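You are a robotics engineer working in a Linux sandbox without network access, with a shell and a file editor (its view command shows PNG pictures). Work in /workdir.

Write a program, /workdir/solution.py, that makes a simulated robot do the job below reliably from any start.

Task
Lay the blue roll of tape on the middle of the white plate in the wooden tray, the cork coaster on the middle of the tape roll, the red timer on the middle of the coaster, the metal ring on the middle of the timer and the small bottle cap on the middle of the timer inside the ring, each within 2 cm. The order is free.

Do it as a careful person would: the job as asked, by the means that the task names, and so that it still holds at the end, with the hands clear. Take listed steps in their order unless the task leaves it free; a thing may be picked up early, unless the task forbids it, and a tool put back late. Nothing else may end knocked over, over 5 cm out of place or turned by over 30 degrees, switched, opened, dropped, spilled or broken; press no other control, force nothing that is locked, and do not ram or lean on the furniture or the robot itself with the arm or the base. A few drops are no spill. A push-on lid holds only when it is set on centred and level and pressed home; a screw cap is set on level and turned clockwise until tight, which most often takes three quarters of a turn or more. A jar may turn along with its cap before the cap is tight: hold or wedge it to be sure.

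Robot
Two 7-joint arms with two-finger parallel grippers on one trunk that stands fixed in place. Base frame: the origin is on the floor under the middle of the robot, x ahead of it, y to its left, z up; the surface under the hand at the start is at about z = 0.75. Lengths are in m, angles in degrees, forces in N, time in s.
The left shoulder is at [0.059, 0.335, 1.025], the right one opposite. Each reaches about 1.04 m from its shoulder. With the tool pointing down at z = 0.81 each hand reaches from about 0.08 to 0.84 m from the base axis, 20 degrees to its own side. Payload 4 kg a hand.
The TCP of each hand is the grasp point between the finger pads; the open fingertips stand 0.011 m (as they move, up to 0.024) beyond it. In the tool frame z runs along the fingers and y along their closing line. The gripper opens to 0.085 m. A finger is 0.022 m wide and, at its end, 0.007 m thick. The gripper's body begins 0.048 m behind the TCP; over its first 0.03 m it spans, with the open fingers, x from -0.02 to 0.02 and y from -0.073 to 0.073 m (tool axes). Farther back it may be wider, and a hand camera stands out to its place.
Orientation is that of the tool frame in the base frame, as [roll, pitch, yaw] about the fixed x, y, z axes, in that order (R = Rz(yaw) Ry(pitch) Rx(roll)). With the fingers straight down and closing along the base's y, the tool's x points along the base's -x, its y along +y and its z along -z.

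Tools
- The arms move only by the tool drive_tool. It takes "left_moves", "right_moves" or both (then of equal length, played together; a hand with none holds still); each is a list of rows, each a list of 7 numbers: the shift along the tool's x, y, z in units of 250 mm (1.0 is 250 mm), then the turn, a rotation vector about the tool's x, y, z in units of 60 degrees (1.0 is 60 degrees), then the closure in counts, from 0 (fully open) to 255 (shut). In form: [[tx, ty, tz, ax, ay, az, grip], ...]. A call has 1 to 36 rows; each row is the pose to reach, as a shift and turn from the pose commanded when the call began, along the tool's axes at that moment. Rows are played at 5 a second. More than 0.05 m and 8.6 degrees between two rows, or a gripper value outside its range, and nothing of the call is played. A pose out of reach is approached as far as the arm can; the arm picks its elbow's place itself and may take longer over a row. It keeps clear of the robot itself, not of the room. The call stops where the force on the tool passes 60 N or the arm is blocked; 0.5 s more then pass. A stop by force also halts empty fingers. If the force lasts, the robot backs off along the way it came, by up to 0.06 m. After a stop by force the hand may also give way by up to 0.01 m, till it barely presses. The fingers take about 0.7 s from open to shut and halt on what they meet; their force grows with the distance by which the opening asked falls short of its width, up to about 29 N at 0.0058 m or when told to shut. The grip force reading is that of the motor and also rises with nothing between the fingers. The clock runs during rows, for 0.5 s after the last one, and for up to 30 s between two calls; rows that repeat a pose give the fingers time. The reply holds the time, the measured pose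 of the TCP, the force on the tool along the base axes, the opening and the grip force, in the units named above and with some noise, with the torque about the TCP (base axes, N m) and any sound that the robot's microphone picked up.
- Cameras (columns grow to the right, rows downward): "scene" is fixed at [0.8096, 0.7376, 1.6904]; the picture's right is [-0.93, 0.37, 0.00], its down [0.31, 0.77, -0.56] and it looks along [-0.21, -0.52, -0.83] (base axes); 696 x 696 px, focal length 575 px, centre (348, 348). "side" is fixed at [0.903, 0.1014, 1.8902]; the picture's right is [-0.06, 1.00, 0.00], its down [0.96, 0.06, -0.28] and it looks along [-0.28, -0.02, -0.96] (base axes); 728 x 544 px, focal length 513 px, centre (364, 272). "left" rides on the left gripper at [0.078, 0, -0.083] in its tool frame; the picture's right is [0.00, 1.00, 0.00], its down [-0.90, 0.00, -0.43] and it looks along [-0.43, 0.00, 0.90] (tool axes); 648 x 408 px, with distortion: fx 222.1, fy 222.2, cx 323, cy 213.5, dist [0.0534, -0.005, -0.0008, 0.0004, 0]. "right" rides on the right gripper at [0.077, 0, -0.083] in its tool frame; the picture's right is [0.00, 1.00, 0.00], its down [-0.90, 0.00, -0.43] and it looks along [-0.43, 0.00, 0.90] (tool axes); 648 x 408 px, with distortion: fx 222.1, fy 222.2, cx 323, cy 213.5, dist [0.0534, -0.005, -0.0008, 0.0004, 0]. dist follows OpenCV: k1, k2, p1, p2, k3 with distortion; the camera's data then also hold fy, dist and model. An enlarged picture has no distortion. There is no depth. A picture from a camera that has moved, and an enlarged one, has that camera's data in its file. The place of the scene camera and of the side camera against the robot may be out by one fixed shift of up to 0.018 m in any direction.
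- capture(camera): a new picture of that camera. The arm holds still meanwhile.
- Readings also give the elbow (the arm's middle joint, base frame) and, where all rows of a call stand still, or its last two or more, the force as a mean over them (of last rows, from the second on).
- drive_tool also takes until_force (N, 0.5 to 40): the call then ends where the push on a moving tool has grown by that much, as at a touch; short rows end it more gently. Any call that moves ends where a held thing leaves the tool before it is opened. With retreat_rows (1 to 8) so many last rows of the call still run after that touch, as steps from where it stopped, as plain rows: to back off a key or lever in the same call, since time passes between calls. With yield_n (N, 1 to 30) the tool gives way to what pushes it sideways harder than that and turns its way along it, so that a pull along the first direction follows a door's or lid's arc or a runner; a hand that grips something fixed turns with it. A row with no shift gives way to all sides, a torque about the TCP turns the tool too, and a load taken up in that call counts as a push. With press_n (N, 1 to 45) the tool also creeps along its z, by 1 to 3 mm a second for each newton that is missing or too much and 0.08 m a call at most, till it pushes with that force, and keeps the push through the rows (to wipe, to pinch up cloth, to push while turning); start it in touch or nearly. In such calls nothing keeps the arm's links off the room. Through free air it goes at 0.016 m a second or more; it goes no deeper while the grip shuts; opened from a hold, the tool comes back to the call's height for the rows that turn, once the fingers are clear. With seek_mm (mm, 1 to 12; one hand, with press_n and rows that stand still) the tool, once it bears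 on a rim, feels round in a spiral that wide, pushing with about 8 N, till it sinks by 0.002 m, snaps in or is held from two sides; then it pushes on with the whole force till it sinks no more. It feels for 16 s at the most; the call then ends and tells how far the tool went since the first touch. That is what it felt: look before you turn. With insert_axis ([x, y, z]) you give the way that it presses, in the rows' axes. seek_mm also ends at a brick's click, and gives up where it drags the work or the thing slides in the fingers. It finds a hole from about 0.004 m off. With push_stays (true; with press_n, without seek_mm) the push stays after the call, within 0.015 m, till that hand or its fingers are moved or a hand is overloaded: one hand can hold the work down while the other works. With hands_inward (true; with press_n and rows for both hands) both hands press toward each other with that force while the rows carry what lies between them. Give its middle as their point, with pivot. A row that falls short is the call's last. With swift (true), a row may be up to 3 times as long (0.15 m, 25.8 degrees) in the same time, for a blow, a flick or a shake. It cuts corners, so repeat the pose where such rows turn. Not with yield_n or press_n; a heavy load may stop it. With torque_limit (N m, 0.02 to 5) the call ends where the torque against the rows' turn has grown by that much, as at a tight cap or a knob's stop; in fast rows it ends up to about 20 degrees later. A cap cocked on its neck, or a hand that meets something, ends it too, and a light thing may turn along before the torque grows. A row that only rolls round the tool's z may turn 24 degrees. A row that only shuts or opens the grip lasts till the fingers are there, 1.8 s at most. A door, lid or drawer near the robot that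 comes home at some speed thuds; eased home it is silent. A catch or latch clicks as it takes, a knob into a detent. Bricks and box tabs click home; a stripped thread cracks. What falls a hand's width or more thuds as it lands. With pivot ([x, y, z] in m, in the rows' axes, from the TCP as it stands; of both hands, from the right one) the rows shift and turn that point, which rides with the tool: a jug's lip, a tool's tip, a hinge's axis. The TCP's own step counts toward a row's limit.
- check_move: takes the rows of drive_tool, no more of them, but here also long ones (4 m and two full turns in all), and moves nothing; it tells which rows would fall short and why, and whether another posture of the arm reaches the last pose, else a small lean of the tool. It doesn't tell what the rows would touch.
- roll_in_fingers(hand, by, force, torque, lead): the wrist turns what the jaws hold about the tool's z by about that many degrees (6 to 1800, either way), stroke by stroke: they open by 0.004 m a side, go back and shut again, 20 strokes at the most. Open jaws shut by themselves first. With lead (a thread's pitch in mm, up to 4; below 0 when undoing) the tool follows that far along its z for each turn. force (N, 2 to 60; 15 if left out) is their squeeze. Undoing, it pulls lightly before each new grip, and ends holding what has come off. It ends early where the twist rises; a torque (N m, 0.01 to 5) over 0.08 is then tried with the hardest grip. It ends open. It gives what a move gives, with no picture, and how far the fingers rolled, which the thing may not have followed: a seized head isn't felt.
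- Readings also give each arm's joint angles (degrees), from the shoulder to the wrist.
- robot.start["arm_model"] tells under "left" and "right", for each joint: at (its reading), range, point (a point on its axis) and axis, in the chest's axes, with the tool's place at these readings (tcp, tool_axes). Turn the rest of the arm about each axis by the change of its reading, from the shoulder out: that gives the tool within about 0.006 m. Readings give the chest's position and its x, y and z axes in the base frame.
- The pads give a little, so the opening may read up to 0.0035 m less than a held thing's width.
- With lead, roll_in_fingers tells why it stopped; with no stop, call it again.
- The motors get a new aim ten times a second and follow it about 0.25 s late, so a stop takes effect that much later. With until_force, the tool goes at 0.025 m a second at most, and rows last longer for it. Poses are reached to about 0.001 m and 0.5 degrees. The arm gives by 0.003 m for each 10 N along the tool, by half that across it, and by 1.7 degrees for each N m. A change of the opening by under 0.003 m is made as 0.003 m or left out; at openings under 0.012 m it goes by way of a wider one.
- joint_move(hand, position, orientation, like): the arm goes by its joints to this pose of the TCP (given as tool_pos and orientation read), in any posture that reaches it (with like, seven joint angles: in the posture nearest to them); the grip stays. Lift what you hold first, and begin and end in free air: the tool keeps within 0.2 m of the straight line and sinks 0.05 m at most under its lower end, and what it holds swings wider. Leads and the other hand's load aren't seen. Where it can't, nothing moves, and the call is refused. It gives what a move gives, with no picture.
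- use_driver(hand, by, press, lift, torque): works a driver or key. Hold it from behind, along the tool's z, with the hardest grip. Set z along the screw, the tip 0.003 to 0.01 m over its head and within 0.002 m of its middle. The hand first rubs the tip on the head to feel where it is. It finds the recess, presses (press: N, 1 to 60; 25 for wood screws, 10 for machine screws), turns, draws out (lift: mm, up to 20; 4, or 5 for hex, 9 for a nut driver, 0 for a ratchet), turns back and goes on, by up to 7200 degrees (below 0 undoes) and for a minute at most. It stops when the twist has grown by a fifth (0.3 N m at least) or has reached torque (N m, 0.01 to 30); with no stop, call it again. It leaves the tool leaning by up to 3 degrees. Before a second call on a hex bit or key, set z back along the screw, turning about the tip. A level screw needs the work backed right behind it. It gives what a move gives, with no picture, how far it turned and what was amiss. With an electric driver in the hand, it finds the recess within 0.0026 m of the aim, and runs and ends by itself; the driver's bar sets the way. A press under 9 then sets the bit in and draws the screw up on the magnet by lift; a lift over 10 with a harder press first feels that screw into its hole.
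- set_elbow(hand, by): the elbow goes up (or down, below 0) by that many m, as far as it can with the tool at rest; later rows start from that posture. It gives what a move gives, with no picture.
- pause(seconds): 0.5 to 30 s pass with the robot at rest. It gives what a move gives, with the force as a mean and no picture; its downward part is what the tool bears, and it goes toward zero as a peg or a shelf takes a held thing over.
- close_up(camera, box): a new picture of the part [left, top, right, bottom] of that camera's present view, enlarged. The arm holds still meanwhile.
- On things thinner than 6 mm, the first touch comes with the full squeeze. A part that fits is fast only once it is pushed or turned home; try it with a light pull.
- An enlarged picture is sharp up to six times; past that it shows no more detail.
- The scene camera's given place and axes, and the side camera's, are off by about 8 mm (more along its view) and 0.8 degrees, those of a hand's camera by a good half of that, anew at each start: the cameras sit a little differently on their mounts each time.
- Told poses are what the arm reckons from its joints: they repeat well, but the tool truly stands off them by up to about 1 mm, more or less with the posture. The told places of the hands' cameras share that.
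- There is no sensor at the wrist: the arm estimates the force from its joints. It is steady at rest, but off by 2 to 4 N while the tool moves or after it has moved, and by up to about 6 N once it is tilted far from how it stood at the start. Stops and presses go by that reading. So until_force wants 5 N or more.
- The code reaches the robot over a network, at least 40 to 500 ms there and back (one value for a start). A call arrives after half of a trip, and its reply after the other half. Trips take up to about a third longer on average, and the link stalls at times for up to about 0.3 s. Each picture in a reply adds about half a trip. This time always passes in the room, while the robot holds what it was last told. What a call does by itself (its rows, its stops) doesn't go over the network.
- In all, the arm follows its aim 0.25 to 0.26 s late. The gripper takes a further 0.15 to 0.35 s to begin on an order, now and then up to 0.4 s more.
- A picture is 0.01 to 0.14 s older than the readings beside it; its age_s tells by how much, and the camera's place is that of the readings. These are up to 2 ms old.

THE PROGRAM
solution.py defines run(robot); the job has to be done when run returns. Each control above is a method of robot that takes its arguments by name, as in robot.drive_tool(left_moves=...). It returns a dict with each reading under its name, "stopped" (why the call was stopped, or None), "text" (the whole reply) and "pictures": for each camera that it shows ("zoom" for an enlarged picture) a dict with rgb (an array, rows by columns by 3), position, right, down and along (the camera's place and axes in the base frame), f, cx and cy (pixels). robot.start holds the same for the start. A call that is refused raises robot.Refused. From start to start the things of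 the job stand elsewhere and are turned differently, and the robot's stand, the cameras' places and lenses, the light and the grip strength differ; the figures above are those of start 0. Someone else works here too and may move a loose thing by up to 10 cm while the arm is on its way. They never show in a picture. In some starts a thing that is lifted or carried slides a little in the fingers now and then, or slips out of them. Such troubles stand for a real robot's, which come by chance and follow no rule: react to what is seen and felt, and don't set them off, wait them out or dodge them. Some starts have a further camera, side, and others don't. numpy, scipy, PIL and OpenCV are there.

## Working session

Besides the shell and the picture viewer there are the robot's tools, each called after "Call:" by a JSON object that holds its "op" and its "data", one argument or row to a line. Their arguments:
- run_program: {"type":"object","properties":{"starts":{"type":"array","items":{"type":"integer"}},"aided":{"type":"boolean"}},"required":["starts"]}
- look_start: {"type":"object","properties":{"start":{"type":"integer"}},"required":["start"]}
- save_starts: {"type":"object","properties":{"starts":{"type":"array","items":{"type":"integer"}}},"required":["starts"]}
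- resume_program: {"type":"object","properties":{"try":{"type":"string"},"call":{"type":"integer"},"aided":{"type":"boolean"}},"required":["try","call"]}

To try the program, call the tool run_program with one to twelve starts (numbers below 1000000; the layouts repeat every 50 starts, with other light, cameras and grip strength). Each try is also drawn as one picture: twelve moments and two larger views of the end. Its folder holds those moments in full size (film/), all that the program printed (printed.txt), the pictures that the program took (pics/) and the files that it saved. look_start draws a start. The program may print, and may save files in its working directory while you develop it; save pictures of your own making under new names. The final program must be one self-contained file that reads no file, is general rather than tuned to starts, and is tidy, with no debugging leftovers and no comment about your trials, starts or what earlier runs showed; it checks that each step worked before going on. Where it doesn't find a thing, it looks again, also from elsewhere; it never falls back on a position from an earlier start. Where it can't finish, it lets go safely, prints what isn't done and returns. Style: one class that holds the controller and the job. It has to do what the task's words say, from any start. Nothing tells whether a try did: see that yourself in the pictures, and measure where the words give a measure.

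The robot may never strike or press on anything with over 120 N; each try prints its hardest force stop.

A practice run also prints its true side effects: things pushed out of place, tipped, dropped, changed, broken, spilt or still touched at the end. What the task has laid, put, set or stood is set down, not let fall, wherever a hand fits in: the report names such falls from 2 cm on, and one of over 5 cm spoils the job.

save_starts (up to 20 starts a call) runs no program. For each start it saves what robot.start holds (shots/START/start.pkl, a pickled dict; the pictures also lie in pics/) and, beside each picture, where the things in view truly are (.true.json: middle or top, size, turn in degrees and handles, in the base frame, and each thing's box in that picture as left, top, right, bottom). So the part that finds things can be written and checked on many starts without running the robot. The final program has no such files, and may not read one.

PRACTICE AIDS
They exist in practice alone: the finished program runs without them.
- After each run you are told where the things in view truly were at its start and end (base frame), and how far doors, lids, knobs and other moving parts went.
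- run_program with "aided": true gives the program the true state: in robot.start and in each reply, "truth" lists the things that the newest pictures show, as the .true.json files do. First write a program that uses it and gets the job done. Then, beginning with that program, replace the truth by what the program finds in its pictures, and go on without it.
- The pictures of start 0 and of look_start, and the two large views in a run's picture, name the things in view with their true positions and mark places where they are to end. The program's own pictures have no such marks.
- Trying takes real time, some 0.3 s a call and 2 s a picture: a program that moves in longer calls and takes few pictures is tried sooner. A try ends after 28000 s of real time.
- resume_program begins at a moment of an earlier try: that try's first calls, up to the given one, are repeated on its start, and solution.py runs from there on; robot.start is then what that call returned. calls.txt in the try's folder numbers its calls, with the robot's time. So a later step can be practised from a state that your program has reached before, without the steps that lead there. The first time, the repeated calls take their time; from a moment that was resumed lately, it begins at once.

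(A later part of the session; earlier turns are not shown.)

Call:
{"op": "run_program", "data": {
  "starts": [112,113,114,115,116,117,118,119,120,121,122,107],
  "aided": true
}}

```text
start 112: the program ran to its end; ended at 2013 s after 1013 calls; force stops 0; side effects: none; picture: runs/025_start112/film.png
truly, at the start (base frame, m): masking tape middle [0.393, 0.235, 0.762], turned -90.0 degrees; side plate top [0.73, -0.173, 0.765], turned -90.0 degrees; coaster middle [0.424, -0.165, 0.753], turned -14.0 degrees; kitchen timer middle [0.506, -0.436, 0.767], turned -178.0 degrees; coaster top [0.424, -0.165, 0.756], turned -14.0 degrees; napkin ring middle [0.506, -0.017, 0.764], turned 115.0 degrees; dial middle [0.506, -0.436, 0.798], turned to 0.0 degrees (shut 0.0, open 355.0); lid middle [0.77, 0.177, 0.756], turned -90.0 degrees; side plate middle [0.73, -0.173, 0.769], turned -90.0 degrees; wooden tray middle [0.73, -0.173, 0.781], turned -90.0 degrees
truly, at the end (base frame, m): masking tape middle [0.729, -0.172, 0.778], turned -51.0 degrees; side plate top [0.73, -0.173, 0.765], turned -90.0 degrees; coaster middle [0.497, -0.102, 0.753], turned -16.0 degrees; kitchen timer middle [0.506, -0.436, 0.767], turned -178.0 degrees; coaster top [0.497, -0.102, 0.756], turned -16.0 degrees; napkin ring middle [0.506, -0.017, 0.764], turned 115.0 degrees; dial middle [0.506, -0.436, 0.798], turned to 0.0 degrees (shut 0.0, open 355.0); lid middle [0.77, 0.177, 0.756], turned -90.0 degrees
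truly, parts that move: dial turns from 0 (shut) to 355 (open) degrees: 0 at the start, 0 to 0 on the way, 0 at the end; box end flap turns from 0 (shut) to 90 (open) degrees: 0 at the start, 0 to 0 on the way, 0 at the end
Setback: a pose was out of reach
Setback: the coaster could not be gripped
Setback: the coaster could not be gripped
Setback: the coaster could not be gripped
Setback: the coaster could not be gripped
Setback: the coaster could not be gripped
Setback: the coaster could not be gripped
Setback: the coaster could not be gripped
Setback: the coaster could not be gripped
Not done: coaster, timer, cap, ring

start 113: the program ran to its end; ended at 840 s after 437 calls; force stops 0; side effects: none; picture: runs/025_start113/film.png
truly, at the start (base frame, m): masking tape middle [0.592, 0.301, 0.762], turned 101.0 degrees; side plate top [0.73, -0.161, 0.765], turned -90.0 degrees; coaster middle [0.405, -0.099, 0.753], turned 117.0 degrees; kitchen timer middle [0.566, -0.561, 0.767], turned -61.0 degrees; coaster top [0.405, -0.099, 0.756], turned 117.0 degrees; napkin ring middle [0.47, 0.138, 0.764], turned -161.0 degrees; dial middle [0.566, -0.561, 0.798], turned to 0.0 degrees (shut 0.0, open 355.0); lid middle [0.77, 0.189, 0.756], turned -90.0 degrees; side plate middle [0.73, -0.161, 0.769], turned -90.0 degrees; wooden tray middle [0.73, -0.161, 0.781], turned -90.0 degrees
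truly, at the end (base frame, m): masking tape middle [0.729, -0.16, 0.778], turned 83.0 degrees; coaster middle [0.732, -0.16, 0.793], turned 155.0 degrees; kitchen timer middle [0.734, -0.162, 0.813], turned -23.0 degrees; napkin ring middle [0.733, -0.161, 0.872], turned -22.0 degrees; dial middle [0.734, -0.162, 0.844], turned to 0.9 degrees (shut 0.0, open 355.0); lid middle [0.734, -0.162, 0.865], turned -120.0 degrees
truly, parts that move: dial turns from 0 (shut) to 355 (open) degrees: 0 at the start, 0 to 1.7 on the way, 0.9 at the end; box end flap turns from 0 (shut) to 90 (open) degrees: 0 at the start, 0 to 0 on the way, 0 at the end
Setback: the tape is not in the fingers
Setback: the ring is not in the fingers
Setback: the ring found no proper support
Setback: stopped in row 16 (left hand): the held thing left the tool; the commanded pose is now the measured one
The stack is complete.

start 114: the program ran to its end; ended at 323 s after 166 calls; force stops 0; side effects: none; picture: runs/025_start114/film.png
truly, at the start (base frame, m): masking tape middle [0.569, 0.491, 0.762], turned -74.0 degrees; side plate top [0.78, 0.113, 0.765], turned -90.0 degrees; coaster middle [0.511, -0.014, 0.753], turned 157.0 degrees; kitchen timer middle [0.554, -0.403, 0.767], turned 64.0 degrees; coaster top [0.511, -0.014, 0.756], turned 157.0 degrees; napkin ring middle [0.499, 0.274, 0.764], turned -11.0 degrees; dial middle [0.554, -0.403, 0.798], turned to 0.0 degrees (shut 0.0, open 355.0); lid middle [0.82, 0.463, 0.756], turned -90.0 degrees; side plate middle [0.78, 0.113, 0.769], turned -90.0 degrees; wooden tray middle [0.78, 0.113, 0.781], turned -90.0 degrees
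truly, at the end (base frame, m): masking tape middle [0.78, 0.114, 0.778], turned -107.0 degrees; side plate top [0.78, 0.113, 0.765], turned -90.0 degrees; coaster middle [0.781, 0.114, 0.793], turned 156.0 degrees; kitchen timer middle [0.78, 0.114, 0.813], turned 119.0 degrees; coaster top [0.781, 0.114, 0.796], turned 156.0 degrees; napkin ring middle [0.78, 0.115, 0.872], turned 10.0 degrees; dial middle [0.78, 0.114, 0.844], turned to 0.0 degrees (shut 0.0, open 355.0); lid middle [0.781, 0.115, 0.865], turned -117.0 degrees
truly, parts that move: dial turns from 0 (shut) to 355 (open) degrees: 0 at the start, 0 to 0.1 on the way, 0 at the end; box end flap turns from 0 (shut) to 90 (open) degrees: 0 at the start, 0 to 0 on the way, 0 at the end
The stack is complete.

start 115: the program ran to its end; ended at 372 s after 171 calls; force stops 0; side effects: none; picture: runs/025_start115/film.png
truly, at the start (base frame, m): masking tape middle [0.579, 0.399, 0.762], turned 22.0 degrees; side plate top [0.765, 0.0, 0.765], turned -90.0 degrees; coaster middle [0.396, -0.033, 0.753], turned -161.0 degrees; kitchen timer middle [0.613, -0.528, 0.767], turned 56.0 degrees; coaster top [0.396, -0.033, 0.756], turned -161.0 degrees; napkin ring middle [0.459, 0.139, 0.764], turned -121.0 degrees; dial middle [0.613, -0.528, 0.798], turned to 0.0 degrees (shut 0.0, open 355.0); lid middle [0.805, 0.35, 0.756], turned -90.0 degrees; marker pen middle [0.817, -0.503, 0.759], turned -110.0 degrees; side plate middle [0.765, 0.0, 0.769], turned -90.0 degrees
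truly, at the end (base frame, m): masking tape middle [0.766, 0.001, 0.778], turned -12.0 degrees; side plate top [0.765, 0.0, 0.765], turned -90.0 degrees; coaster middle [0.766, 0.001, 0.793], turned -177.0 degrees; kitchen timer middle [0.766, 0.0, 0.813], turned 105.0 degrees; coaster top [0.766, 0.001, 0.796], turned -177.0 degrees; napkin ring middle [0.767, 0.001, 0.872], turned -90.0 degrees; dial middle [0.766, 0.0, 0.844], turned to 0.0 degrees (shut 0.0, open 355.0); lid middle [0.767, 0.001, 0.865], turned -117.0 degrees
truly, parts that move: dial turns from 0 (shut) to 355 (open) degrees: 0 at the start, 0 to 0.3 on the way, 0 at the end; box end flap turns from 0 (shut) to 90 (open) degrees: 0 at the start, 0 to 0 on the way, 0 at the end; front dust flap turns from 0 (shut) to 120 (open) degrees: 1.5 at the start, 1.5 to 1.5 on the way, 1.5 at the end
The stack is complete.

start 116: the program ran to its end; ended at 436 s after 213 calls; force stops 0; side effects: none; picture: runs/025_start116/film.png
truly, at the start (base frame, m): masking tape middle [0.465, 0.47, 0.762], turned 151.0 degrees; side plate top [0.73, -0.067, 0.765], turned -90.0 degrees; coaster middle [0.411, -0.158, 0.753], turned -102.0 degrees; kitchen timer middle [0.446, -0.519, 0.767], turned 114.0 degrees; coaster top [0.411, -0.158, 0.756], turned -102.0 degrees; napkin ring middle [0.433, 0.304, 0.764], turned 175.0 degrees; dial middle [0.446, -0.519, 0.798], turned to 0.0 degrees (shut 0.0, open 355.0); lid middle [0.77, 0.283, 0.756], turned -90.0 degrees; side plate middle [0.73, -0.067, 0.769], turned -90.0 degrees; wooden tray middle [0.73, -0.067, 0.781], turned -90.0 degrees
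truly, at the end (base frame, m): masking tape middle [0.729, -0.067, 0.778], turned 118.0 degrees; side plate top [0.73, -0.067, 0.765], turned -90.0 degrees; coaster middle [0.73, -0.067, 0.793], turned -111.0 degrees; kitchen timer middle [0.727, -0.067, 0.813], turned 161.0 degrees; coaster top [0.73, -0.067, 0.796], turned -111.0 degrees; napkin ring middle [0.727, -0.067, 0.872], turned -157.0 degrees; dial middle [0.727, -0.067, 0.844], turned to 0.0 degrees (shut 0.0, open 355.0); lid middle [0.726, -0.067, 0.865], turned -107.0 degrees
truly, parts that move: dial turns from 0 (shut) to 355 (open) degrees: 0 at the start, 0 to 0 on the way, 0 at the end; box end flap turns from 0 (shut) to 90 (open) degrees: 0 at the start, 0 to 0 on the way, 0 at the end; rear dust flap turns from 0 (shut) to 120 (open) degrees: 1.5 at the start, 1.5 to 1.5 on the way, 1.5 at the end
Setback: the cap is not in the fingers
The stack is complete.

start 117: the program ran to its end; ended at 332 s after 163 calls; force stops 0; side effects: none; picture: runs/025_start117/film.png
truly, at the start (base frame, m): masking tape middle [0.604, 0.442, 0.762], turned 77.0 degrees; side plate top [0.775, 0.0, 0.765], turned -90.0 degrees; coaster middle [0.475, 0.057, 0.753], turned -17.0 degrees; kitchen timer middle [0.549, -0.317, 0.767], turned -120.0 degrees; coaster top [0.475, 0.057, 0.756], turned -17.0 degrees; napkin ring middle [0.529, 0.307, 0.764], turned -161.0 degrees; dial middle [0.549, -0.317, 0.798], turned to 0.0 degrees (shut 0.0, open 355.0); lid middle [0.815, 0.35, 0.756], turned -90.0 degrees; side plate middle [0.775, 0.0, 0.769], turned -90.0 degrees; wooden tray middle [0.775, 0.0, 0.781], turned -90.0 degrees
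truly, at the end (base frame, m): masking tape middle [0.775, 0.0, 0.778], turned 38.0 degrees; side plate top [0.775, 0.0, 0.765], turned -90.0 degrees; coaster middle [0.775, -0.001, 0.793], turned -22.0 degrees; kitchen timer middle [0.776, -0.002, 0.813], turned -98.0 degrees; coaster top [0.775, -0.001, 0.796], turned -22.0 degrees; napkin ring middle [0.777, -0.002, 0.872], turned -168.0 degrees; dial middle [0.776, -0.002, 0.844], turned to 0.3 degrees (shut 0.0, open 355.0); lid middle [0.776, -0.002, 0.865], turned -117.0 degrees
truly, parts that move: dial turns from 0 (shut) to 355 (open) degrees: 0 at the start, 0 to 0.3 on the way, 0.3 at the end; box end flap turns from 0 (shut) to 90 (open) degrees: 0 at the start, 0 to 0 on the way, 0 at the end
The stack is complete.

start 118: the program ran to its end; ended at 339 s after 175 calls; force stops 0; side effects: none; picture: runs/025_start118/film.png
truly, at the start (base frame, m): masking tape middle [0.458, 0.402, 0.762], turned -140.0 degrees; side plate top [0.78, -0.066, 0.765], turned -90.0 degrees; coaster middle [0.511, 0.017, 0.753], turned 133.0 degrees; kitchen timer middle [0.491, -0.318, 0.767], turned 23.0 degrees; coaster top [0.511, 0.017, 0.756], turned 133.0 degrees; napkin ring middle [0.472, 0.205, 0.764], turned 87.0 degrees; dial middle [0.491, -0.318, 0.798], turned to 0.0 degrees (shut 0.0, open 355.0); lid middle [0.82, 0.284, 0.756], turned -90.0 degrees
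truly, at the end (base frame, m): masking tape middle [0.78, -0.066, 0.778], turned -118.0 degrees; side plate top [0.78, -0.066, 0.765], turned -90.0 degrees; coaster middle [0.779, -0.066, 0.793], turned 158.0 degrees; kitchen timer middle [0.779, -0.066, 0.813], turned 51.0 degrees; coaster top [0.779, -0.066, 0.796], turned 158.0 degrees; napkin ring middle [0.778, -0.066, 0.872], turned 120.0 degrees; dial middle [0.779, -0.066, 0.844], turned to 0.0 degrees (shut 0.0, open 355.0); lid middle [0.779, -0.066, 0.865], turned -114.0 degrees
truly, parts that move: dial turns from 0 (shut) to 355 (open) degrees: 0 at the start, 0 to 0 on the way, 0 at the end; box end flap turns from 0 (shut) to 90 (open) degrees: 0 at the start, 0 to 0 on the way, 0 at the end
The stack is complete.

start 119: the program ran to its end; ended at 557 s after 273 calls; force stops 0; side effects: none; picture: runs/025_start119/film.png
truly, at the start (base frame, m): masking tape middle [0.714, 0.392, 0.762], turned 34.0 degrees; side plate top [0.73, -0.165, 0.765], turned -90.0 degrees; coaster middle [0.447, -0.177, 0.753], turned 180.0 degrees; kitchen timer middle [0.457, -0.49, 0.767], turned -95.0 degrees; coaster top [0.447, -0.177, 0.756], turned 180.0 degrees; napkin ring middle [0.504, 0.302, 0.764], turned 118.0 degrees; dial middle [0.457, -0.49, 0.798], turned to 0.0 degrees (shut 0.0, open 355.0); lid middle [0.77, 0.185, 0.756], turned -90.0 degrees
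truly, at the end (base frame, m): masking tape middle [0.73, -0.165, 0.778], turned -8.0 degrees; coaster middle [0.731, -0.165, 0.793], turned 154.0 degrees; kitchen timer middle [0.733, -0.164, 0.813], turned -60.0 degrees; napkin ring middle [0.733, -0.164, 0.872], turned 130.0 degrees; dial middle [0.733, -0.164, 0.844], turned to 0.0 degrees (shut 0.0, open 355.0); lid middle [0.733, -0.163, 0.865], turned -113.0 degrees
truly, parts that move: dial turns from 0 (shut) to 355 (open) degrees: 0 at the start, 0 to 0 on the way, 0 at the end; tuck tab turns from 0 (shut) to 80 (open) degrees: 3.1 at the start, 3.1 to 3.1 on the way, 3.1 at the end; box end flap turns from 0 (shut) to 90 (open) degrees: 0 at the start, 0 to 0 on the way, 0 at the end
Setback: the cap is not in the fingers
The stack is complete.

start 120: the program ran to its end; ended at 344 s after 163 calls; force stops 0; side effects: none; picture: runs/025_start120/film.png
truly, at the start (base frame, m): masking tape middle [0.643, 0.418, 0.762], turned -160.0 degrees; side plate top [0.68, -0.085, 0.765], turned -90.0 degrees; coaster middle [0.373, -0.091, 0.753], turned -90.0 degrees; kitchen timer middle [0.512, -0.437, 0.767], turned 27.0 degrees; coaster top [0.373, -0.091, 0.756], turned -90.0 degrees; napkin ring middle [0.523, 0.356, 0.764], turned -66.0 degrees; dial middle [0.512, -0.437, 0.798], turned to 0.0 degrees (shut 0.0, open 355.0); lid middle [0.72, 0.265, 0.756], turned -90.0 degrees; side plate middle [0.68, -0.085, 0.769], turned -90.0 degrees; wooden tray middle [0.68, -0.085, 0.781], turned -90.0 degrees
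truly, at the end (base frame, m): masking tape middle [0.679, -0.084, 0.778], turned 159.0 degrees; side plate top [0.68, -0.085, 0.765], turned -90.0 degrees; coaster middle [0.679, -0.084, 0.793], turned -97.0 degrees; kitchen timer middle [0.681, -0.084, 0.813], turned 62.0 degrees; coaster top [0.679, -0.084, 0.796], turned -97.0 degrees; napkin ring middle [0.681, -0.085, 0.872], turned -77.0 degrees; dial middle [0.681, -0.084, 0.844], turned to 0.2 degrees (shut 0.0, open 355.0); lid middle [0.681, -0.085, 0.865], turned -118.0 degrees; marker pen middle [0.767, -0.503, 0.759], turned -110.0 degrees
truly, parts that move: dial turns from 0 (shut) to 355 (open) degrees: 0 at the start, 0 to 0.2 on the way, 0.2 at the end; box end flap turns from 0 (shut) to 90 (open) degrees: 0 at the start, 0 to 0 on the way, 0 at the end
The stack is complete.

start 121: the program ran to its end; ended at 464 s after 213 calls; force stops 0; side effects: none; picture: runs/025_start121/film.png
truly, at the start (base frame, m): masking tape middle [0.529, 0.176, 0.762], turned 179.0 degrees; side plate top [0.73, -0.124, 0.765], turned -90.0 degrees; coaster middle [0.438, -0.509, 0.753], turned -69.0 degrees; kitchen timer middle [0.556, -0.517, 0.767], turned 88.0 degrees; coaster top [0.438, -0.509, 0.756], turned -69.0 degrees; napkin ring middle [0.399, -0.07, 0.764], turned 161.0 degrees; dial middle [0.556, -0.517, 0.798], turned to 0.0 degrees (shut 0.0, open 355.0); lid middle [0.77, 0.226, 0.756], turned -90.0 degrees; marker pen middle [0.817, -0.453, 0.759], turned -110.0 degrees
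truly, at the end (base frame, m): masking tape middle [0.73, -0.124, 0.778], turned 161.0 degrees; side plate top [0.73, -0.124, 0.765], turned -90.0 degrees; coaster middle [0.732, -0.124, 0.793], turned -77.0 degrees; kitchen timer middle [0.729, -0.125, 0.813], turned 126.0 degrees; coaster top [0.732, -0.124, 0.796], turned -77.0 degrees; napkin ring middle [0.728, -0.125, 0.872], turned -175.0 degrees; dial middle [0.729, -0.125, 0.844], turned to 0.0 degrees (shut 0.0, open 355.0); lid middle [0.728, -0.124, 0.865], turned -115.0 degrees
truly, parts that move: dial turns from 0 (shut) to 355 (open) degrees: 0 at the start, 0 to 0.1 on the way, 0 at the end; box end flap turns from 0 (shut) to 90 (open) degrees: 0 at the start, 0 to 0 on the way, 0 at the end
The stack is complete.

start 122: the program ran to its end; ended at 350 s after 166 calls; force stops 0; side effects: none; picture: runs/025_start122/film.png
truly, at the start (base frame, m): masking tape middle [0.407, 0.296, 0.762], turned 31.0 degrees; side plate top [0.68, -0.112, 0.765], turned -90.0 degrees; coaster middle [0.342, -0.213, 0.753], turned 100.0 degrees; kitchen timer middle [0.363, -0.387, 0.767], turned 68.0 degrees; coaster top [0.342, -0.213, 0.756], turned 100.0 degrees; napkin ring middle [0.42, 0.065, 0.764], turned -123.0 degrees; dial middle [0.363, -0.387, 0.798], turned to 0.0 degrees (shut 0.0, open 355.0); lid middle [0.72, 0.238, 0.756], turned -90.0 degrees; marker pen middle [0.767, -0.453, 0.759], turned -110.0 degrees; marker cap middle [0.816, -0.469, 0.758], turned -110.0 degrees; side plate middle [0.68, -0.112, 0.769], turned -90.0 degrees; wooden tray middle [0.68, -0.112, 0.781], turned -90.0 degrees
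truly, at the end (base frame, m): masking tape middle [0.679, -0.111, 0.778], turned 48.0 degrees; side plate top [0.68, -0.112, 0.765], turned -90.0 degrees; coaster middle [0.681, -0.11, 0.793], turned 162.0 degrees; kitchen timer middle [0.682, -0.11, 0.813], turned 98.0 degrees; coaster top [0.681, -0.11, 0.796], turned 162.0 degrees; napkin ring middle [0.682, -0.108, 0.872], turned -92.0 degrees; dial middle [0.682, -0.11, 0.844], turned to 0.3 degrees (shut 0.0, open 355.0); lid middle [0.682, -0.109, 0.865], turned -113.0 degrees
truly, parts that move: dial turns from 0 (shut) to 355 (open) degrees: 0 at the start, 0 to 0.6 on the way, 0.3 at the end; box end flap turns from 0 (shut) to 90 (open) degrees: 0 at the start, 0 to 0 on the way, 0 at the end
The stack is complete.

start 107: the program ran to its end; ended at 361 s after 165 calls; force stops 0; side effects: none; picture: runs/025_start107/film.png
truly, at the start (base frame, m): masking tape middle [0.508, 0.341, 0.762], turned 109.0 degrees; side plate top [0.726, -0.05, 0.765], turned -90.0 degrees; coaster middle [0.464, -0.151, 0.753], turned -38.0 degrees; kitchen timer middle [0.533, -0.546, 0.767], turned -40.0 degrees; coaster top [0.464, -0.151, 0.756], turned -38.0 degrees; napkin ring middle [0.451, 0.174, 0.764], turned -145.0 degrees; dial middle [0.533, -0.546, 0.798], turned to 0.0 degrees (shut 0.0, open 355.0); lid middle [0.766, 0.3, 0.756], turned -90.0 degrees; side plate middle [0.726, -0.05, 0.769], turned -90.0 degrees; wooden tray middle [0.726, -0.05, 0.781], turned -90.0 degrees
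truly, at the end (base frame, m): masking tape middle [0.726, -0.05, 0.778], turned 95.0 degrees; side plate top [0.726, -0.05, 0.765], turned -90.0 degrees; coaster middle [0.726, -0.05, 0.793], turned -20.0 degrees; kitchen timer middle [0.723, -0.051, 0.813], turned 7.0 degrees; coaster top [0.726, -0.05, 0.796], turned -20.0 degrees; napkin ring middle [0.723, -0.052, 0.872], turned -107.0 degrees; dial middle [0.723, -0.051, 0.844], turned to 0.1 degrees (shut 0.0, open 355.0); lid middle [0.722, -0.052, 0.865], turned -117.0 degrees
truly, parts that move: dial turns from 0 (shut) to 355 (open) degrees: 0 at the start, 0 to 0.1 on the way, 0.1 at the end
The stack is complete.
```

```bash
cd /workdir/runs; m=$(grep -n 'PICK coaster' 025_start112/log.txt | head -1 | cut -d: -f1); sed -n "${m},\$p" 025_start112/log.txt | sed -e 's/array//g; s/  */ /g; s/ w0.08[0-9]*//g' | cut -c1-260 | head -70
```

```text
PICK coaster {'left': 1, 'right': -1} 25 35 -2 [ 0.4237 -0.1641 0.75 ] [ 0.7296 -0.1727 0.79 ]
 #74 157 rise/shift l [0.6715, -0.1283, 0.9495] J[52, 54, 42, 52, -41, 60, 20] F[-0.2, 1.7, -0.2] r [0.3998, -0.52, 1.0596] J[-35, 12, -7, 91, 1, 77, 28] F[0.8, -0.6, -0.8] 
 #75 162 hover/travel l [0.3625, -0.0738, 0.949] J[97, 42, 52, 84, -8, 67, -86] F[-0.2, 0.2, 1.1] r [0.4894, -0.2522, 0.9497] J[-21, 14, -26, 119, -15, 29, 45] F[-1.0, 1.3, 1.1] 
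 #76 164 hover/travel l [0.3623, -0.0734, 0.8635] J[94, 47, 46, 90, -8, 55, -89] F[1.0, -0.4, 0.4] r [0.4895, -0.2518, 0.8637] J[-20, 25, -26, 126, -15, 10, 48] F[0.5, -0.3, 0.5] 
 v24 pick/hover/has_moved coaster ok sc 1.00 sh 1.00 gr -0.2 err -0.4 0.7 0.0 tilt 0
 v25 pick/hover/has_moved coaster ok sc 1.00 sh 0.99 gr -0.5 err 1.4 -0.3 0.0 tilt 0
 #80 166 pick/pick l [0.3629, -0.074, 0.864] J[94, 47, 46, 90, -8, 55, -89] F[0.6, 0.2, 0.4] r [0.4902, -0.2527, 0.8638] J[-20, 25, -26, 126, -15, 11, 48] F[-0.1, -0.6, 1.2] 
 #81 171 pick/pick l [0.3627, -0.0742, 0.7642] J[92, 56, 41, 93, -12, 44, -91] F[1.3, 1.6, 2.5] r [0.4902, -0.2527, 0.7644] J[-19, 42, -26, 130, -12, -9, 50] F[1.3, -0.7, 2.5] 
 v26 pick/pick/has_moved coaster NO sc 0.08 sh 0.00 gr 0.0 err -82.5 -56.8 0.0 tilt 0
 v26 pick/pick/has_moved coaster ok sc 0.99 sh 1.00 gr -1.0 err -1.7 0.8 0.0 tilt 0
 v27 pick/pick/has_moved coaster NO sc 0.09 sh 0.07 gr 0.1 err -86.5 -66.6 0.0 tilt 0
 v27 pick/pick/has_moved coaster ok sc 1.00 sh 1.00 gr -0.9 err 0.2 -0.4 0.0 tilt 0
PICK coaster {'left': 1, 'right': -1} 25 -59 -2 [ 0.4963 -0.1018 0.75 ] [ 0.7296 -0.1727 0.79 ]
 #84 174 rise/shift r [0.49, -0.2525, 0.9499] J[-23, 14, -28, 118, -14, 29, 44] F[-0.1, -1.4, -0.5] 
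 #85 178 travel/rest r [0.3986, -0.5199, 1.0292] J[-35, 12, -7, 96, 2, 72, 28] F[-0.3, -0.3, -0.1] 
 #86 180 rise/shift l [0.363, -0.0751, 0.95] J[94, 40, 48, 83, -4, 67, -88] F[-0.9, 0.4, -0.5] r [0.3986, -0.5203, 1.2154] J[-34, 12, -6, 62, 1, 106, 28] F[0.1, -0.6, -0.6] 
 #87 186 hover/travel l [0.5916, -0.0476, 0.9498] J[26, 37, -6, 78, -11, 43, 35] F[0.3, 1.1, 0.8] r [0.404, -0.1603, 0.9505] J[19, 24, -35, 106, 39, 70, -131] F[1.4, -1.7, 0.2] 
 #88 188 hover/travel l [0.5908, -0.0472, 0.863] J[25, 43, -8, 85, -12, 31, 38] F[0.3, 0.2, 0.5] r [0.4043, -0.1611, 0.8638] J[23, 33, -31, 113, 48, 59, -143] F[1.4, 1.3, -0.9] 
 v28 pick/hover/has_moved coaster ok sc 1.00 sh 1.00 gr -0.6 err 0.9 -0.1 0.0 tilt 0
 v29 pick/hover/has_moved coaster ok sc 1.00 sh 1.00 gr -0.4 err 0.0 0.4 0.0 tilt 0
 v28 pick/hover/has_moved cap ok sc 0.97 sh 0.89 gr 0.8 err -2.0 -6.4 0.5 tilt 0
 #92 189 pick/pick l [0.5922, -0.0472, 0.8637] J[25, 43, -8, 84, -12, 31, 38] F[-0.1, 0.6, -0.2] r [0.4051, -0.1605, 0.8639] J[23, 33, -31, 113, 48, 59, -143] F[0.0, -0.2, -1.5] 
 #93 194 pick/pick l [0.5941, -0.047, 0.7725] J[24, 52, -10, 88, -12, 19, 40] F[-1.5, 1.4, 2.8] r [0.406, -0.1613, 0.7675] J[28, 45, -24, 116, 60, 48, -157] F[-0.2, -0.4, -0.3] stopped in row 13 (left hand): the force on the tool changed by as much as was aske
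 #94 195 pick/shift l [0.5946, -0.0466, 0.7738] J[24, 52, -10, 88, -12, 19, 40] F[-0.4, 1.1, -0.3] r [0.4057, -0.1615, 0.7691] J[28, 44, -24, 116, 59, 49, -157] F[-0.5, -1.4, -0.3] 
 v30 pick/pick/has_moved coaster ok sc 0.99 sh 1.00 gr -1.4 err 1.2 -0.7 0.0 tilt 0
 v31 pick/pick/has_moved coaster ok sc 0.99 sh 0.96 gr -0.8 err -0.3 0.1 0.0 tilt 0
PICK coaster {'left': 1, 'right': -1} 25 -59 -2 [ 0.4974 -0.1023 0.75 ] [ 0.7296 -0.1727 0.79 ]
 #97 199 rise/shift r [0.4059, -0.1608, 0.95] J[20, 24, -34, 106, 39, 69, -131] F[1.2, 0.8, -0.8] 
 #98 203 travel/rest r [0.3991, -0.5194, 1.0303] J[-78, 29, -75, 94, 29, 80, -1] F[-0.3, -0.6, -1.4] 
 #99 206 rest/unwind r [0.3999, -0.5197, 1.0301] J[-46, 14, -21, 95, 5, 72, 24] F[1.0, -0.3, -0.6] 
 #100 209 rise/shift l [0.5955, -0.0459, 0.9504] J[25, 37, -8, 78, -10, 43, 34] F[0.7, 1.1, -0.3] r [0.3995, -0.5203, 1.2055] J[-43, 13, -20, 63, 4, 105, 25] F[-0.5, -0.6, -0.6] 
 #101 215 hover/travel l [0.5937, -0.0469, 0.9498] J[25, 37, -8, 78, -10, 43, 34] F[0.8, 2.0, 0.1] r [0.4063, -0.1613, 0.9503] J[-91, -37, -107, 106, -12, 58, -74] F[1.2, -1.1, -0.5] 
 #102 217 hover/travel l [0.5917, -0.0474, 0.8632] J[24, 43, -10, 84, -11, 32, 37] F[1.5, 0.3, 1.0] r [0.406, -0.1615, 0.8638] J[-96, -44, -116, 112, -20, 45, -73] F[0.7, -0.6, 0.5] 
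 v32 pick/hover/has_moved coaster ok sc 1.00 sh 1.00 gr -0.6 err 1.0 -0.1 0.0 tilt 0
 v33 pick/hover/has_moved coaster ok sc 0.99 sh 1.00 gr -0.5 err -0.1 0.3 0.0 tilt 0
 v32 pick/hover/has_moved cap ok sc 0.98 sh 0.89 gr 0.6 err -2.4 -6.8 0.5 tilt 0
 #106 218 pick/pick l [0.5926, -0.047, 0.8637] J[24, 43, -9, 84, -10, 31, 37] F[0.9, 0.0, 0.8] r [0.4056, -0.161, 0.8638] J[-97, -44, -116, 112, -20, 45, -73] F[0.8, -1.1, -0.8] 
 #107 223 pick/pick l [0.5945, -0.0473, 0.7725] J[24, 52, -11, 88, -10, 19, 39] F[-1.6, 0.7, 2.5] r [0.405, -0.1601, 0.7651] J[-103, -54, -127, 116, -31, 32, -69] F[1.4, -1.7, 0.2] stopped in row 13 (left hand): the force on the tool changed by as much as was 
 #108 224 pick/shift l [0.5949, -0.0467, 0.7734] J[23, 52, -11, 88, -10, 19, 39] F[-0.1, 0.8, 0.6] r [0.4053, -0.1599, 0.7673] J[-103, -54, -126, 116, -31, 32, -69] F[0.4, -1.8, -0.7] 
 v34 pick/pick/has_moved coaster ok sc 0.99 sh 1.00 gr -1.5 err 1.4 -0.7 0.0 tilt 0
 v35 pick/pick/has_moved coaster ok sc 0.99 sh 1.00 gr -0.8 err -0.6 -0.4 0.0 tilt 0
PICK coaster {'left': 1, 'right': -1} 25 -59 -2 [ 0.4974 -0.1026 0.75 ] [ 0.7296 -0.1727 0.79 ]
 #111 228 rise/shift r [0.4051, -0.1601, 0.9505] J[-90, -38, -106, 106, -14, 58, -72] F[1.0, -1.2, -0.6] 
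 #112 232 travel/rest r [0.3999, -0.5205, 1.0303] J[-166, -22, -115, 94, -20, 77, 54] F[0.3, -1.3, 0.5] 
 #113 238 rest/unwind r [0.3998, -0.5195, 1.0304] J[-46, 14, -21, 95, 5, 72, 24] F[-0.2, -0.1, 0.2] 
 #114 241 rise/shift l [0.5955, -0.0472, 0.9502] J[25, 37, -9, 78, -8, 42, 33] F[0.5, 1.4, -0.3] r [0.4005, -0.5195, 1.2061] J[-43, 13, -20, 63, 4, 105, 25] F[-0.1, -0.8, -0.7] 
 #115 246 hover/travel l [0.5931, -0.0476, 0.9496] J[25, 37, -9, 78, -9, 43, 33] F[0.0, 1.2, 0.0] r [0.404, -0.1622, 0.9488] J[-89, -39, -104, 106, -16, 58, -70] F[0.7, -1.1, 0.0] 
 #116 248 hover/travel l [0.5922, -0.0479, 0.863] J[24, 43, -10, 84, -9, 31, 36] F[0.9, 1.2, 0.1] r [0.4043, -0.1617, 0.8633] J[-95, -46, -113, 112, -23, 46, -69] F[-0.3, -2.1, 0.1] 
 v36 pick/hover/has_moved coaster ok sc 1.00 sh 1.00 gr -0.6 err 1.0 -0.0 0.0 tilt 0
 v37 pick/hover/has_moved coaster ok sc 0.99 sh 1.00 gr -0.5 err -0.0 0.3 0.0 tilt 0
 v36 pick/hover/has_moved cap ok sc 0.94 sh 0.86 gr 1.8 err -2.0 -5.3 0.5 tilt 0
 #120 250 pick/pick l [0.5923, -0.048, 0.8633] J[24, 43, -10, 84, -9, 31, 36] F[1.0, 1.2, 0.0] r [0.4051, -0.161, 0.8635] J[-95, -46, -113, 112, -23, 46, -69] F[-0.4, -1.2, -0.3] 
 #121 255 pick/pick l [0.5949, -0.0476, 0.7733] J[23, 52, -12, 87, -9, 20, 38] F[-1.0, 1.8, 2.7] r [0.4043, -0.1613, 0.7674] J[-102, -55, -124, 116, -33, 33, -66] F[0.9, 0.3, 0.1] stopped in row 13 (left hand): the force on the tool changed by as much as was a
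 #122 256 pick/shift l [0.5953, -0.0467, 0.7741] J[22, 52, -12, 87, -9, 20, 38] F[0.2, 1.6, 0.7] r [0.4046, -0.1613, 0.7694] J[-102, -55, -124, 116, -33, 34, -67] F[0.8, -1.2, -1.2] 
 v38 pick/pick/has_moved coaster ok sc 0.99 sh 1.00 gr -1.5 err 1.5 -0.7 0.0 tilt 0
 v39 pick/pick/has_moved coaster ok sc 0.99 sh 1.00 gr -1.0 err -0.3 -0.3 0.0 tilt 0
PICK coaster {'left': 1, 'right': -1} 25 -59 -2 [ 0.4976 -0.1025 0.75 ] [ 0.7296 -0.1727 0.79 ]
 #125 260 rise/shift r [0.4042, -0.1607, 0.9497] J[-90, -39, -104, 106, -16, 59, -71] F[1.1, -0.9, -2.0] 
 #126 264 travel/rest r [0.4006, -0.5198, 1.0306] J[-166, -22, -115, 94, -21, 77, 54] F[-0.1, 0.2, 0.5] 
 #127 270 rest/unwind r [0.4, -0.5199, 1.03] J[-46, 14, -21, 95, 5, 72, 24] F[-0.4, -0.1, 1.2] 
 #128 273 rise/shift l [0.5946, -0.0471, 0.9499] J[24, 37, -10, 78, -8, 43, 32] F[0.4, 1.7, -0.8] r [0.4002, -0.5201, 1.2048] J[-44, 13, -20, 64, 4, 104, 25] F[1.2, 0.1, -0.7] 
 #129 278 hover/travel l [0.5925, -0.0478, 0.9499] J[24, 37, -10, 78, -8, 43, 32] F[1.7, 1.7, 0.3] r [0.4039, -0.1614, 0.9506] J[15, 26, -42, 106, 42, 72, -134] F[0.2, -1.4, 0.5] 
 #130 280 hover/travel l [0.5925, -0.0468, 0.863] J[23, 43, -12, 84, -8, 31, 35] F[1.2, 1.3, 1.1] r [0.404, -0.1607, 0.8646] J[19, 35, -38, 112, 51, 62, -146] F[1.1, -0.1, 0.3] 
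 v40 pick/hover/has_moved coaster ok sc 1.00 sh 1.00 gr -0.6 err 0.9 -0.2 0.0 tilt 0
 v41 pick/hover/has_moved coaster ok sc 0.99 sh 1.00 gr -0.5 err -0.2 0.4 0.0 tilt 0
 v40 pick/hover/has_moved cap ok sc 0.95 sh 0.90 gr 1.5 err -2.3 -6.1 0.5 tilt 0
 #134 282 pick/pick l [0.5925, -0.0469, 0.8635] J[23, 43, -12, 84, -8, 31, 35] F[1.2, 1.2, 1.0] r [0.4049, -0.1617, 0.8638] J[19, 35, -38, 112, 51, 62, -146] F[0.6, 0.1, -0.4] 
 #135 287 pick/pick l [0.5957, -0.0464, 0.7716] J[23, 52, -12, 88, -7, 18, 37] F[-0.1, 1.9, 1.2] r [0.4045, -0.1606, 0.7646] J[25, 46, -30, 116, 63, 52, -160] F[1.7, -1.4, 1.2] stopped in row 13 (left hand): the force on the tool changed by as much as was aske
 #136 288 pick/shift l [0.5961, -0.0461, 0.7725] J[23, 52, -12, 88, -7, 18, 37] F[1.2, 1.1, -0.5] r [0.4044, -0.1605, 0.7666] J[25, 46, -30, 116, 63, 52, -160] F[1.3, -0.9, -0.6] 
 v42 pick/pick/has_moved coaster ok sc 0.99 sh 1.00 gr -1.4 err 1.2 -0.6 0.0 tilt 0
```

```bash
cd /workdir/runs; m=$(grep -n 'ring found no' 025_start113/log.txt | head -1 | cut -d: -f1); sed -n "$((m-62)),$((m+1))p" 025_start113/log.txt | sed -e 's/array//g; s/  */ /g; s/J\[[^]]*\]//; s/the force on the tool changed.*/TOUCH/' | cut -c1-170
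```

```text
SIGHT ring [0.46 0.13 0.78] 0.06 -> 1.00 [0.472 0.141 0.764] [0. 0. 1.] true [0.473 0.14 0.764] 0 err [-1. 1. 0.]
 #222 442 rise/shift l [0.4233, 0.1634, 0.9499]  F[2.0, 0.8, -1.8] w0.0851 
 #223 446 look_at/travel l [0.6734, -0.1156, 0.9997]  F[1.3, 0.5, -1.9] w0.0851 
 v68 inspect/inspect/look_at plate ok sc 1.00 sh 1.00 gr -0.0 err -0.4 0.8 0.0 tilt None
 v68 inspect/inspect/look_at cap ok sc 0.96 sh 1.00 gr -0.1 err -0.4 1.4 0.0 tilt 0
STACK ['plate', 'tape', 'coaster', 'timer', 'cap'] [0.7, 1.6, 0.9, 0.8] cpu 10
PICK ring {'left': 0} 30 5 -36 [0.4718 0.1411 0.75 ] [ 0.7297 -0.159 0.8585]
 #225 450 hover/travel l [0.4658, 0.1411, 0.9499]  F[2.7, -0.5, -0.6] w0.0703 
 #226 452 hover/travel l [0.4662, 0.1403, 0.8786]  F[4.5, -1.4, -1.8] w0.0703 
 v69 pick/hover/has_moved ring ok sc 0.92 sh 1.00 gr -0.4 err -0.5 0.7 0.0 tilt 0
 #229 453 pick/pick l [0.4662, 0.1404, 0.8786]  F[4.5, -1.3, -1.8] w0.0703 
 #230 458 pick/pick l [0.4664, 0.1398, 0.7785]  F[3.4, -1.3, -2.4] w0.0703 
 v70 pick/pick/has_moved ring ok sc 0.86 sh 0.96 gr -0.4 err -0.1 0.3 0.0 tilt 0
 #232 460 pick/set_jaws l [0.4665, 0.1397, 0.7789]  F[3.3, -1.2, -2.0] w0.0445 
 #233 462 bring/carry l [0.4671, 0.1401, 0.8632]  F[2.2, 0.6, -2.2] w0.0445 
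 #234 468 bring/carry l [0.6691, -0.1133, 0.9221]  F[1.6, 0.5, -1.7] w0.0445 
 HELD ring [ 0.1 -0.1 -19.3] tilt 2
 v71 transfer/see_top/locate cap ok sc 0.97 sh 1.00 gr -0.1 err -1.1 1.6 0.0 tilt 0
 #236 470 bring/carry l [0.7245, -0.1548, 0.9219]  F[0.0, 1.5, -0.9] w0.0445 
 #237 471 set_down/carry l [0.724, -0.155, 0.9075]  F[2.2, 0.6, 0.1] w0.0445 
 HELD ring [ 0.4 -0.2 -18.7] tilt 2
 v72 drift/drift/locate ring NO sc 0.42 sh 0.49 gr 0.2 err -0.2 -5.4 18.7 tilt 2
 drift [0. 0. 0.]
 #239 473 set_down/carry l [0.724, -0.1551, 0.9078]  F[2.2, 0.6, 0.1] w0.0445 
 #240 475 lower/carry l [0.7251, -0.1558, 0.9056]  F[1.7, -0.8, 0.0] w0.0445 stopped in row 10 (left hand): TOUCH
 #241 476 lower/shift l [0.7247, -0.1555, 0.9088]  F[0.6, -1.1, -1.6] w0.0445 
 #242 479 lower/carry l [0.7246, -0.1555, 0.9054]  F[2.0, -1.0, 0.8] w0.0445 stopped in row 8 (left hand): TOUCH
 early 0.018088086723262453
 #243 481 set_down/shift l [0.7245, -0.1553, 0.9309]  F[0.6, 0.1, -1.4] w0.0445 
 HELD ring [ -0.2 -0.3 -19.1] tilt 1
 v73 set_down/see_top/locate cap ok sc 0.88 sh 1.00 gr -1.5 err -0.3 0.2 0.0 tilt 0
 #245 483 set_down/carry l [0.7255, -0.1557, 0.907]  F[1.5, 2.0, -2.2] w0.0445 
 HELD ring [ -0.5 0. -19.2] tilt 1
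 v74 drift/drift/locate ring NO sc 0.46 sh 0.78 gr -3.7 err 2.4 -1.1 19.2 tilt 1
 drift [0. 0. 0.]
 #247 484 set_down/carry l [0.7253, -0.1559, 0.907]  F[1.5, 1.9, -2.2] w0.0445 
 #248 486 lower/carry l [0.7254, -0.1559, 0.9057]  F[0.1, 1.5, -0.3] w0.0445 stopped in row 7 (left hand): TOUCH
 #249 487 lower/shift l [0.7254, -0.1559, 0.909]  F[0.9, 0.5, -1.8] w0.0445 
 #250 490 lower/carry l [0.7254, -0.1562, 0.9058]  F[1.2, 1.3, 0.0] w0.0445 stopped in row 9 (left hand): TOUCH
 early 0.01848808672326252
 #251 492 set_down/shift l [0.7248, -0.1558, 0.93]  F[1.5, 0.5, -1.1] w0.0441 
 HELD ring [ -0.8 -0.1 -21.2] tilt 1
 v75 set_down/see_top/locate cap ok sc 0.85 sh 1.00 gr -1.7 err -0.1 -0.3 0.0 tilt 0
 #253 494 set_down/carry l [0.7258, -0.1559, 0.9083]  F[2.1, -1.5, -0.7] w0.0441 
 HELD ring [ -0.8 -0. -21.5] tilt 0
 v76 drift/drift/locate ring ok sc 0.46 sh 0.81 gr -0.5 err 7.4 -3.4 21.5 tilt 0
 drift [ 6.6937 -2.9211 0. ]
 #255 496 set_down/carry l [0.719, -0.1529, 0.9073]  F[3.8, 0.0, 0.8] w0.0441 
 #256 498 lower/carry l [0.719, -0.153, 0.9072]  F[2.8, 0.0, 0.3] w0.0441 stopped in row 8 (left hand): TOUCH
 #257 499 lower/shift l [0.7193, -0.1535, 0.9101]  F[1.7, 1.2, -2.5] w0.0441 
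 #258 502 lower/carry l [0.7198, -0.1538, 0.9071]  F[1.9, 0.8, -1.2] w0.0441 stopped in row 10 (left hand): TOUCH
 early 0.019788086723262488
 #259 503 set_down/shift l [0.7192, -0.1541, 0.9321]  F[1.5, 1.7, -2.7] w0.0441 
 HELD ring [ 0.1 -0.2 -21.3] tilt 5
 v77 set_down/see_top/locate cap ok sc 0.85 sh 0.92 gr -1.6 err 0.1 0.4 0.0 tilt 0
 #261 510 bring/carry l [0.4658, 0.1389, 0.8627]  F[2.5, -0.6, -1.9] w0.0441 
 #262 513 set_down/carry l [0.4668, 0.1397, 0.8008]  F[1.5, -0.4, -0.6] w0.0445 stopped in row 9 (left hand): TOUCH
 #263 515 set_down/shift l [0.4675, 0.1388, 0.8257]  F[2.3, -1.3, -2.6] w0.0445 
 #264 517 set_down/carry l [0.4672, 0.1402, 0.8004]  F[3.7, 1.1, 0.1] w0.0445 stopped in row 5 (left hand): TOUCH
 #265 519 set_down/shift l [0.4665, 0.1399, 0.8261]  F[1.4, 1.1, -2.7] w0.0445 
 #266 521 set_down/carry l [0.4674, 0.1393, 0.8004]  F[1.8, 0.1, -0.6] w0.0445 stopped in row 5 (left hand): TOUCH
 #267 523 set_down/shift l [0.4675, 0.1391, 0.8256]  F[2.3, -1.2, -2.1] w0.0445 
PRINT Setback: the ring found no proper support
 #268 525 let_go/shift l [0.468, 0.139, 0.8004]  F[3.1, -0.5, -0.6] w0.0445 stopped in row 8 (left hand): TOUCH
```

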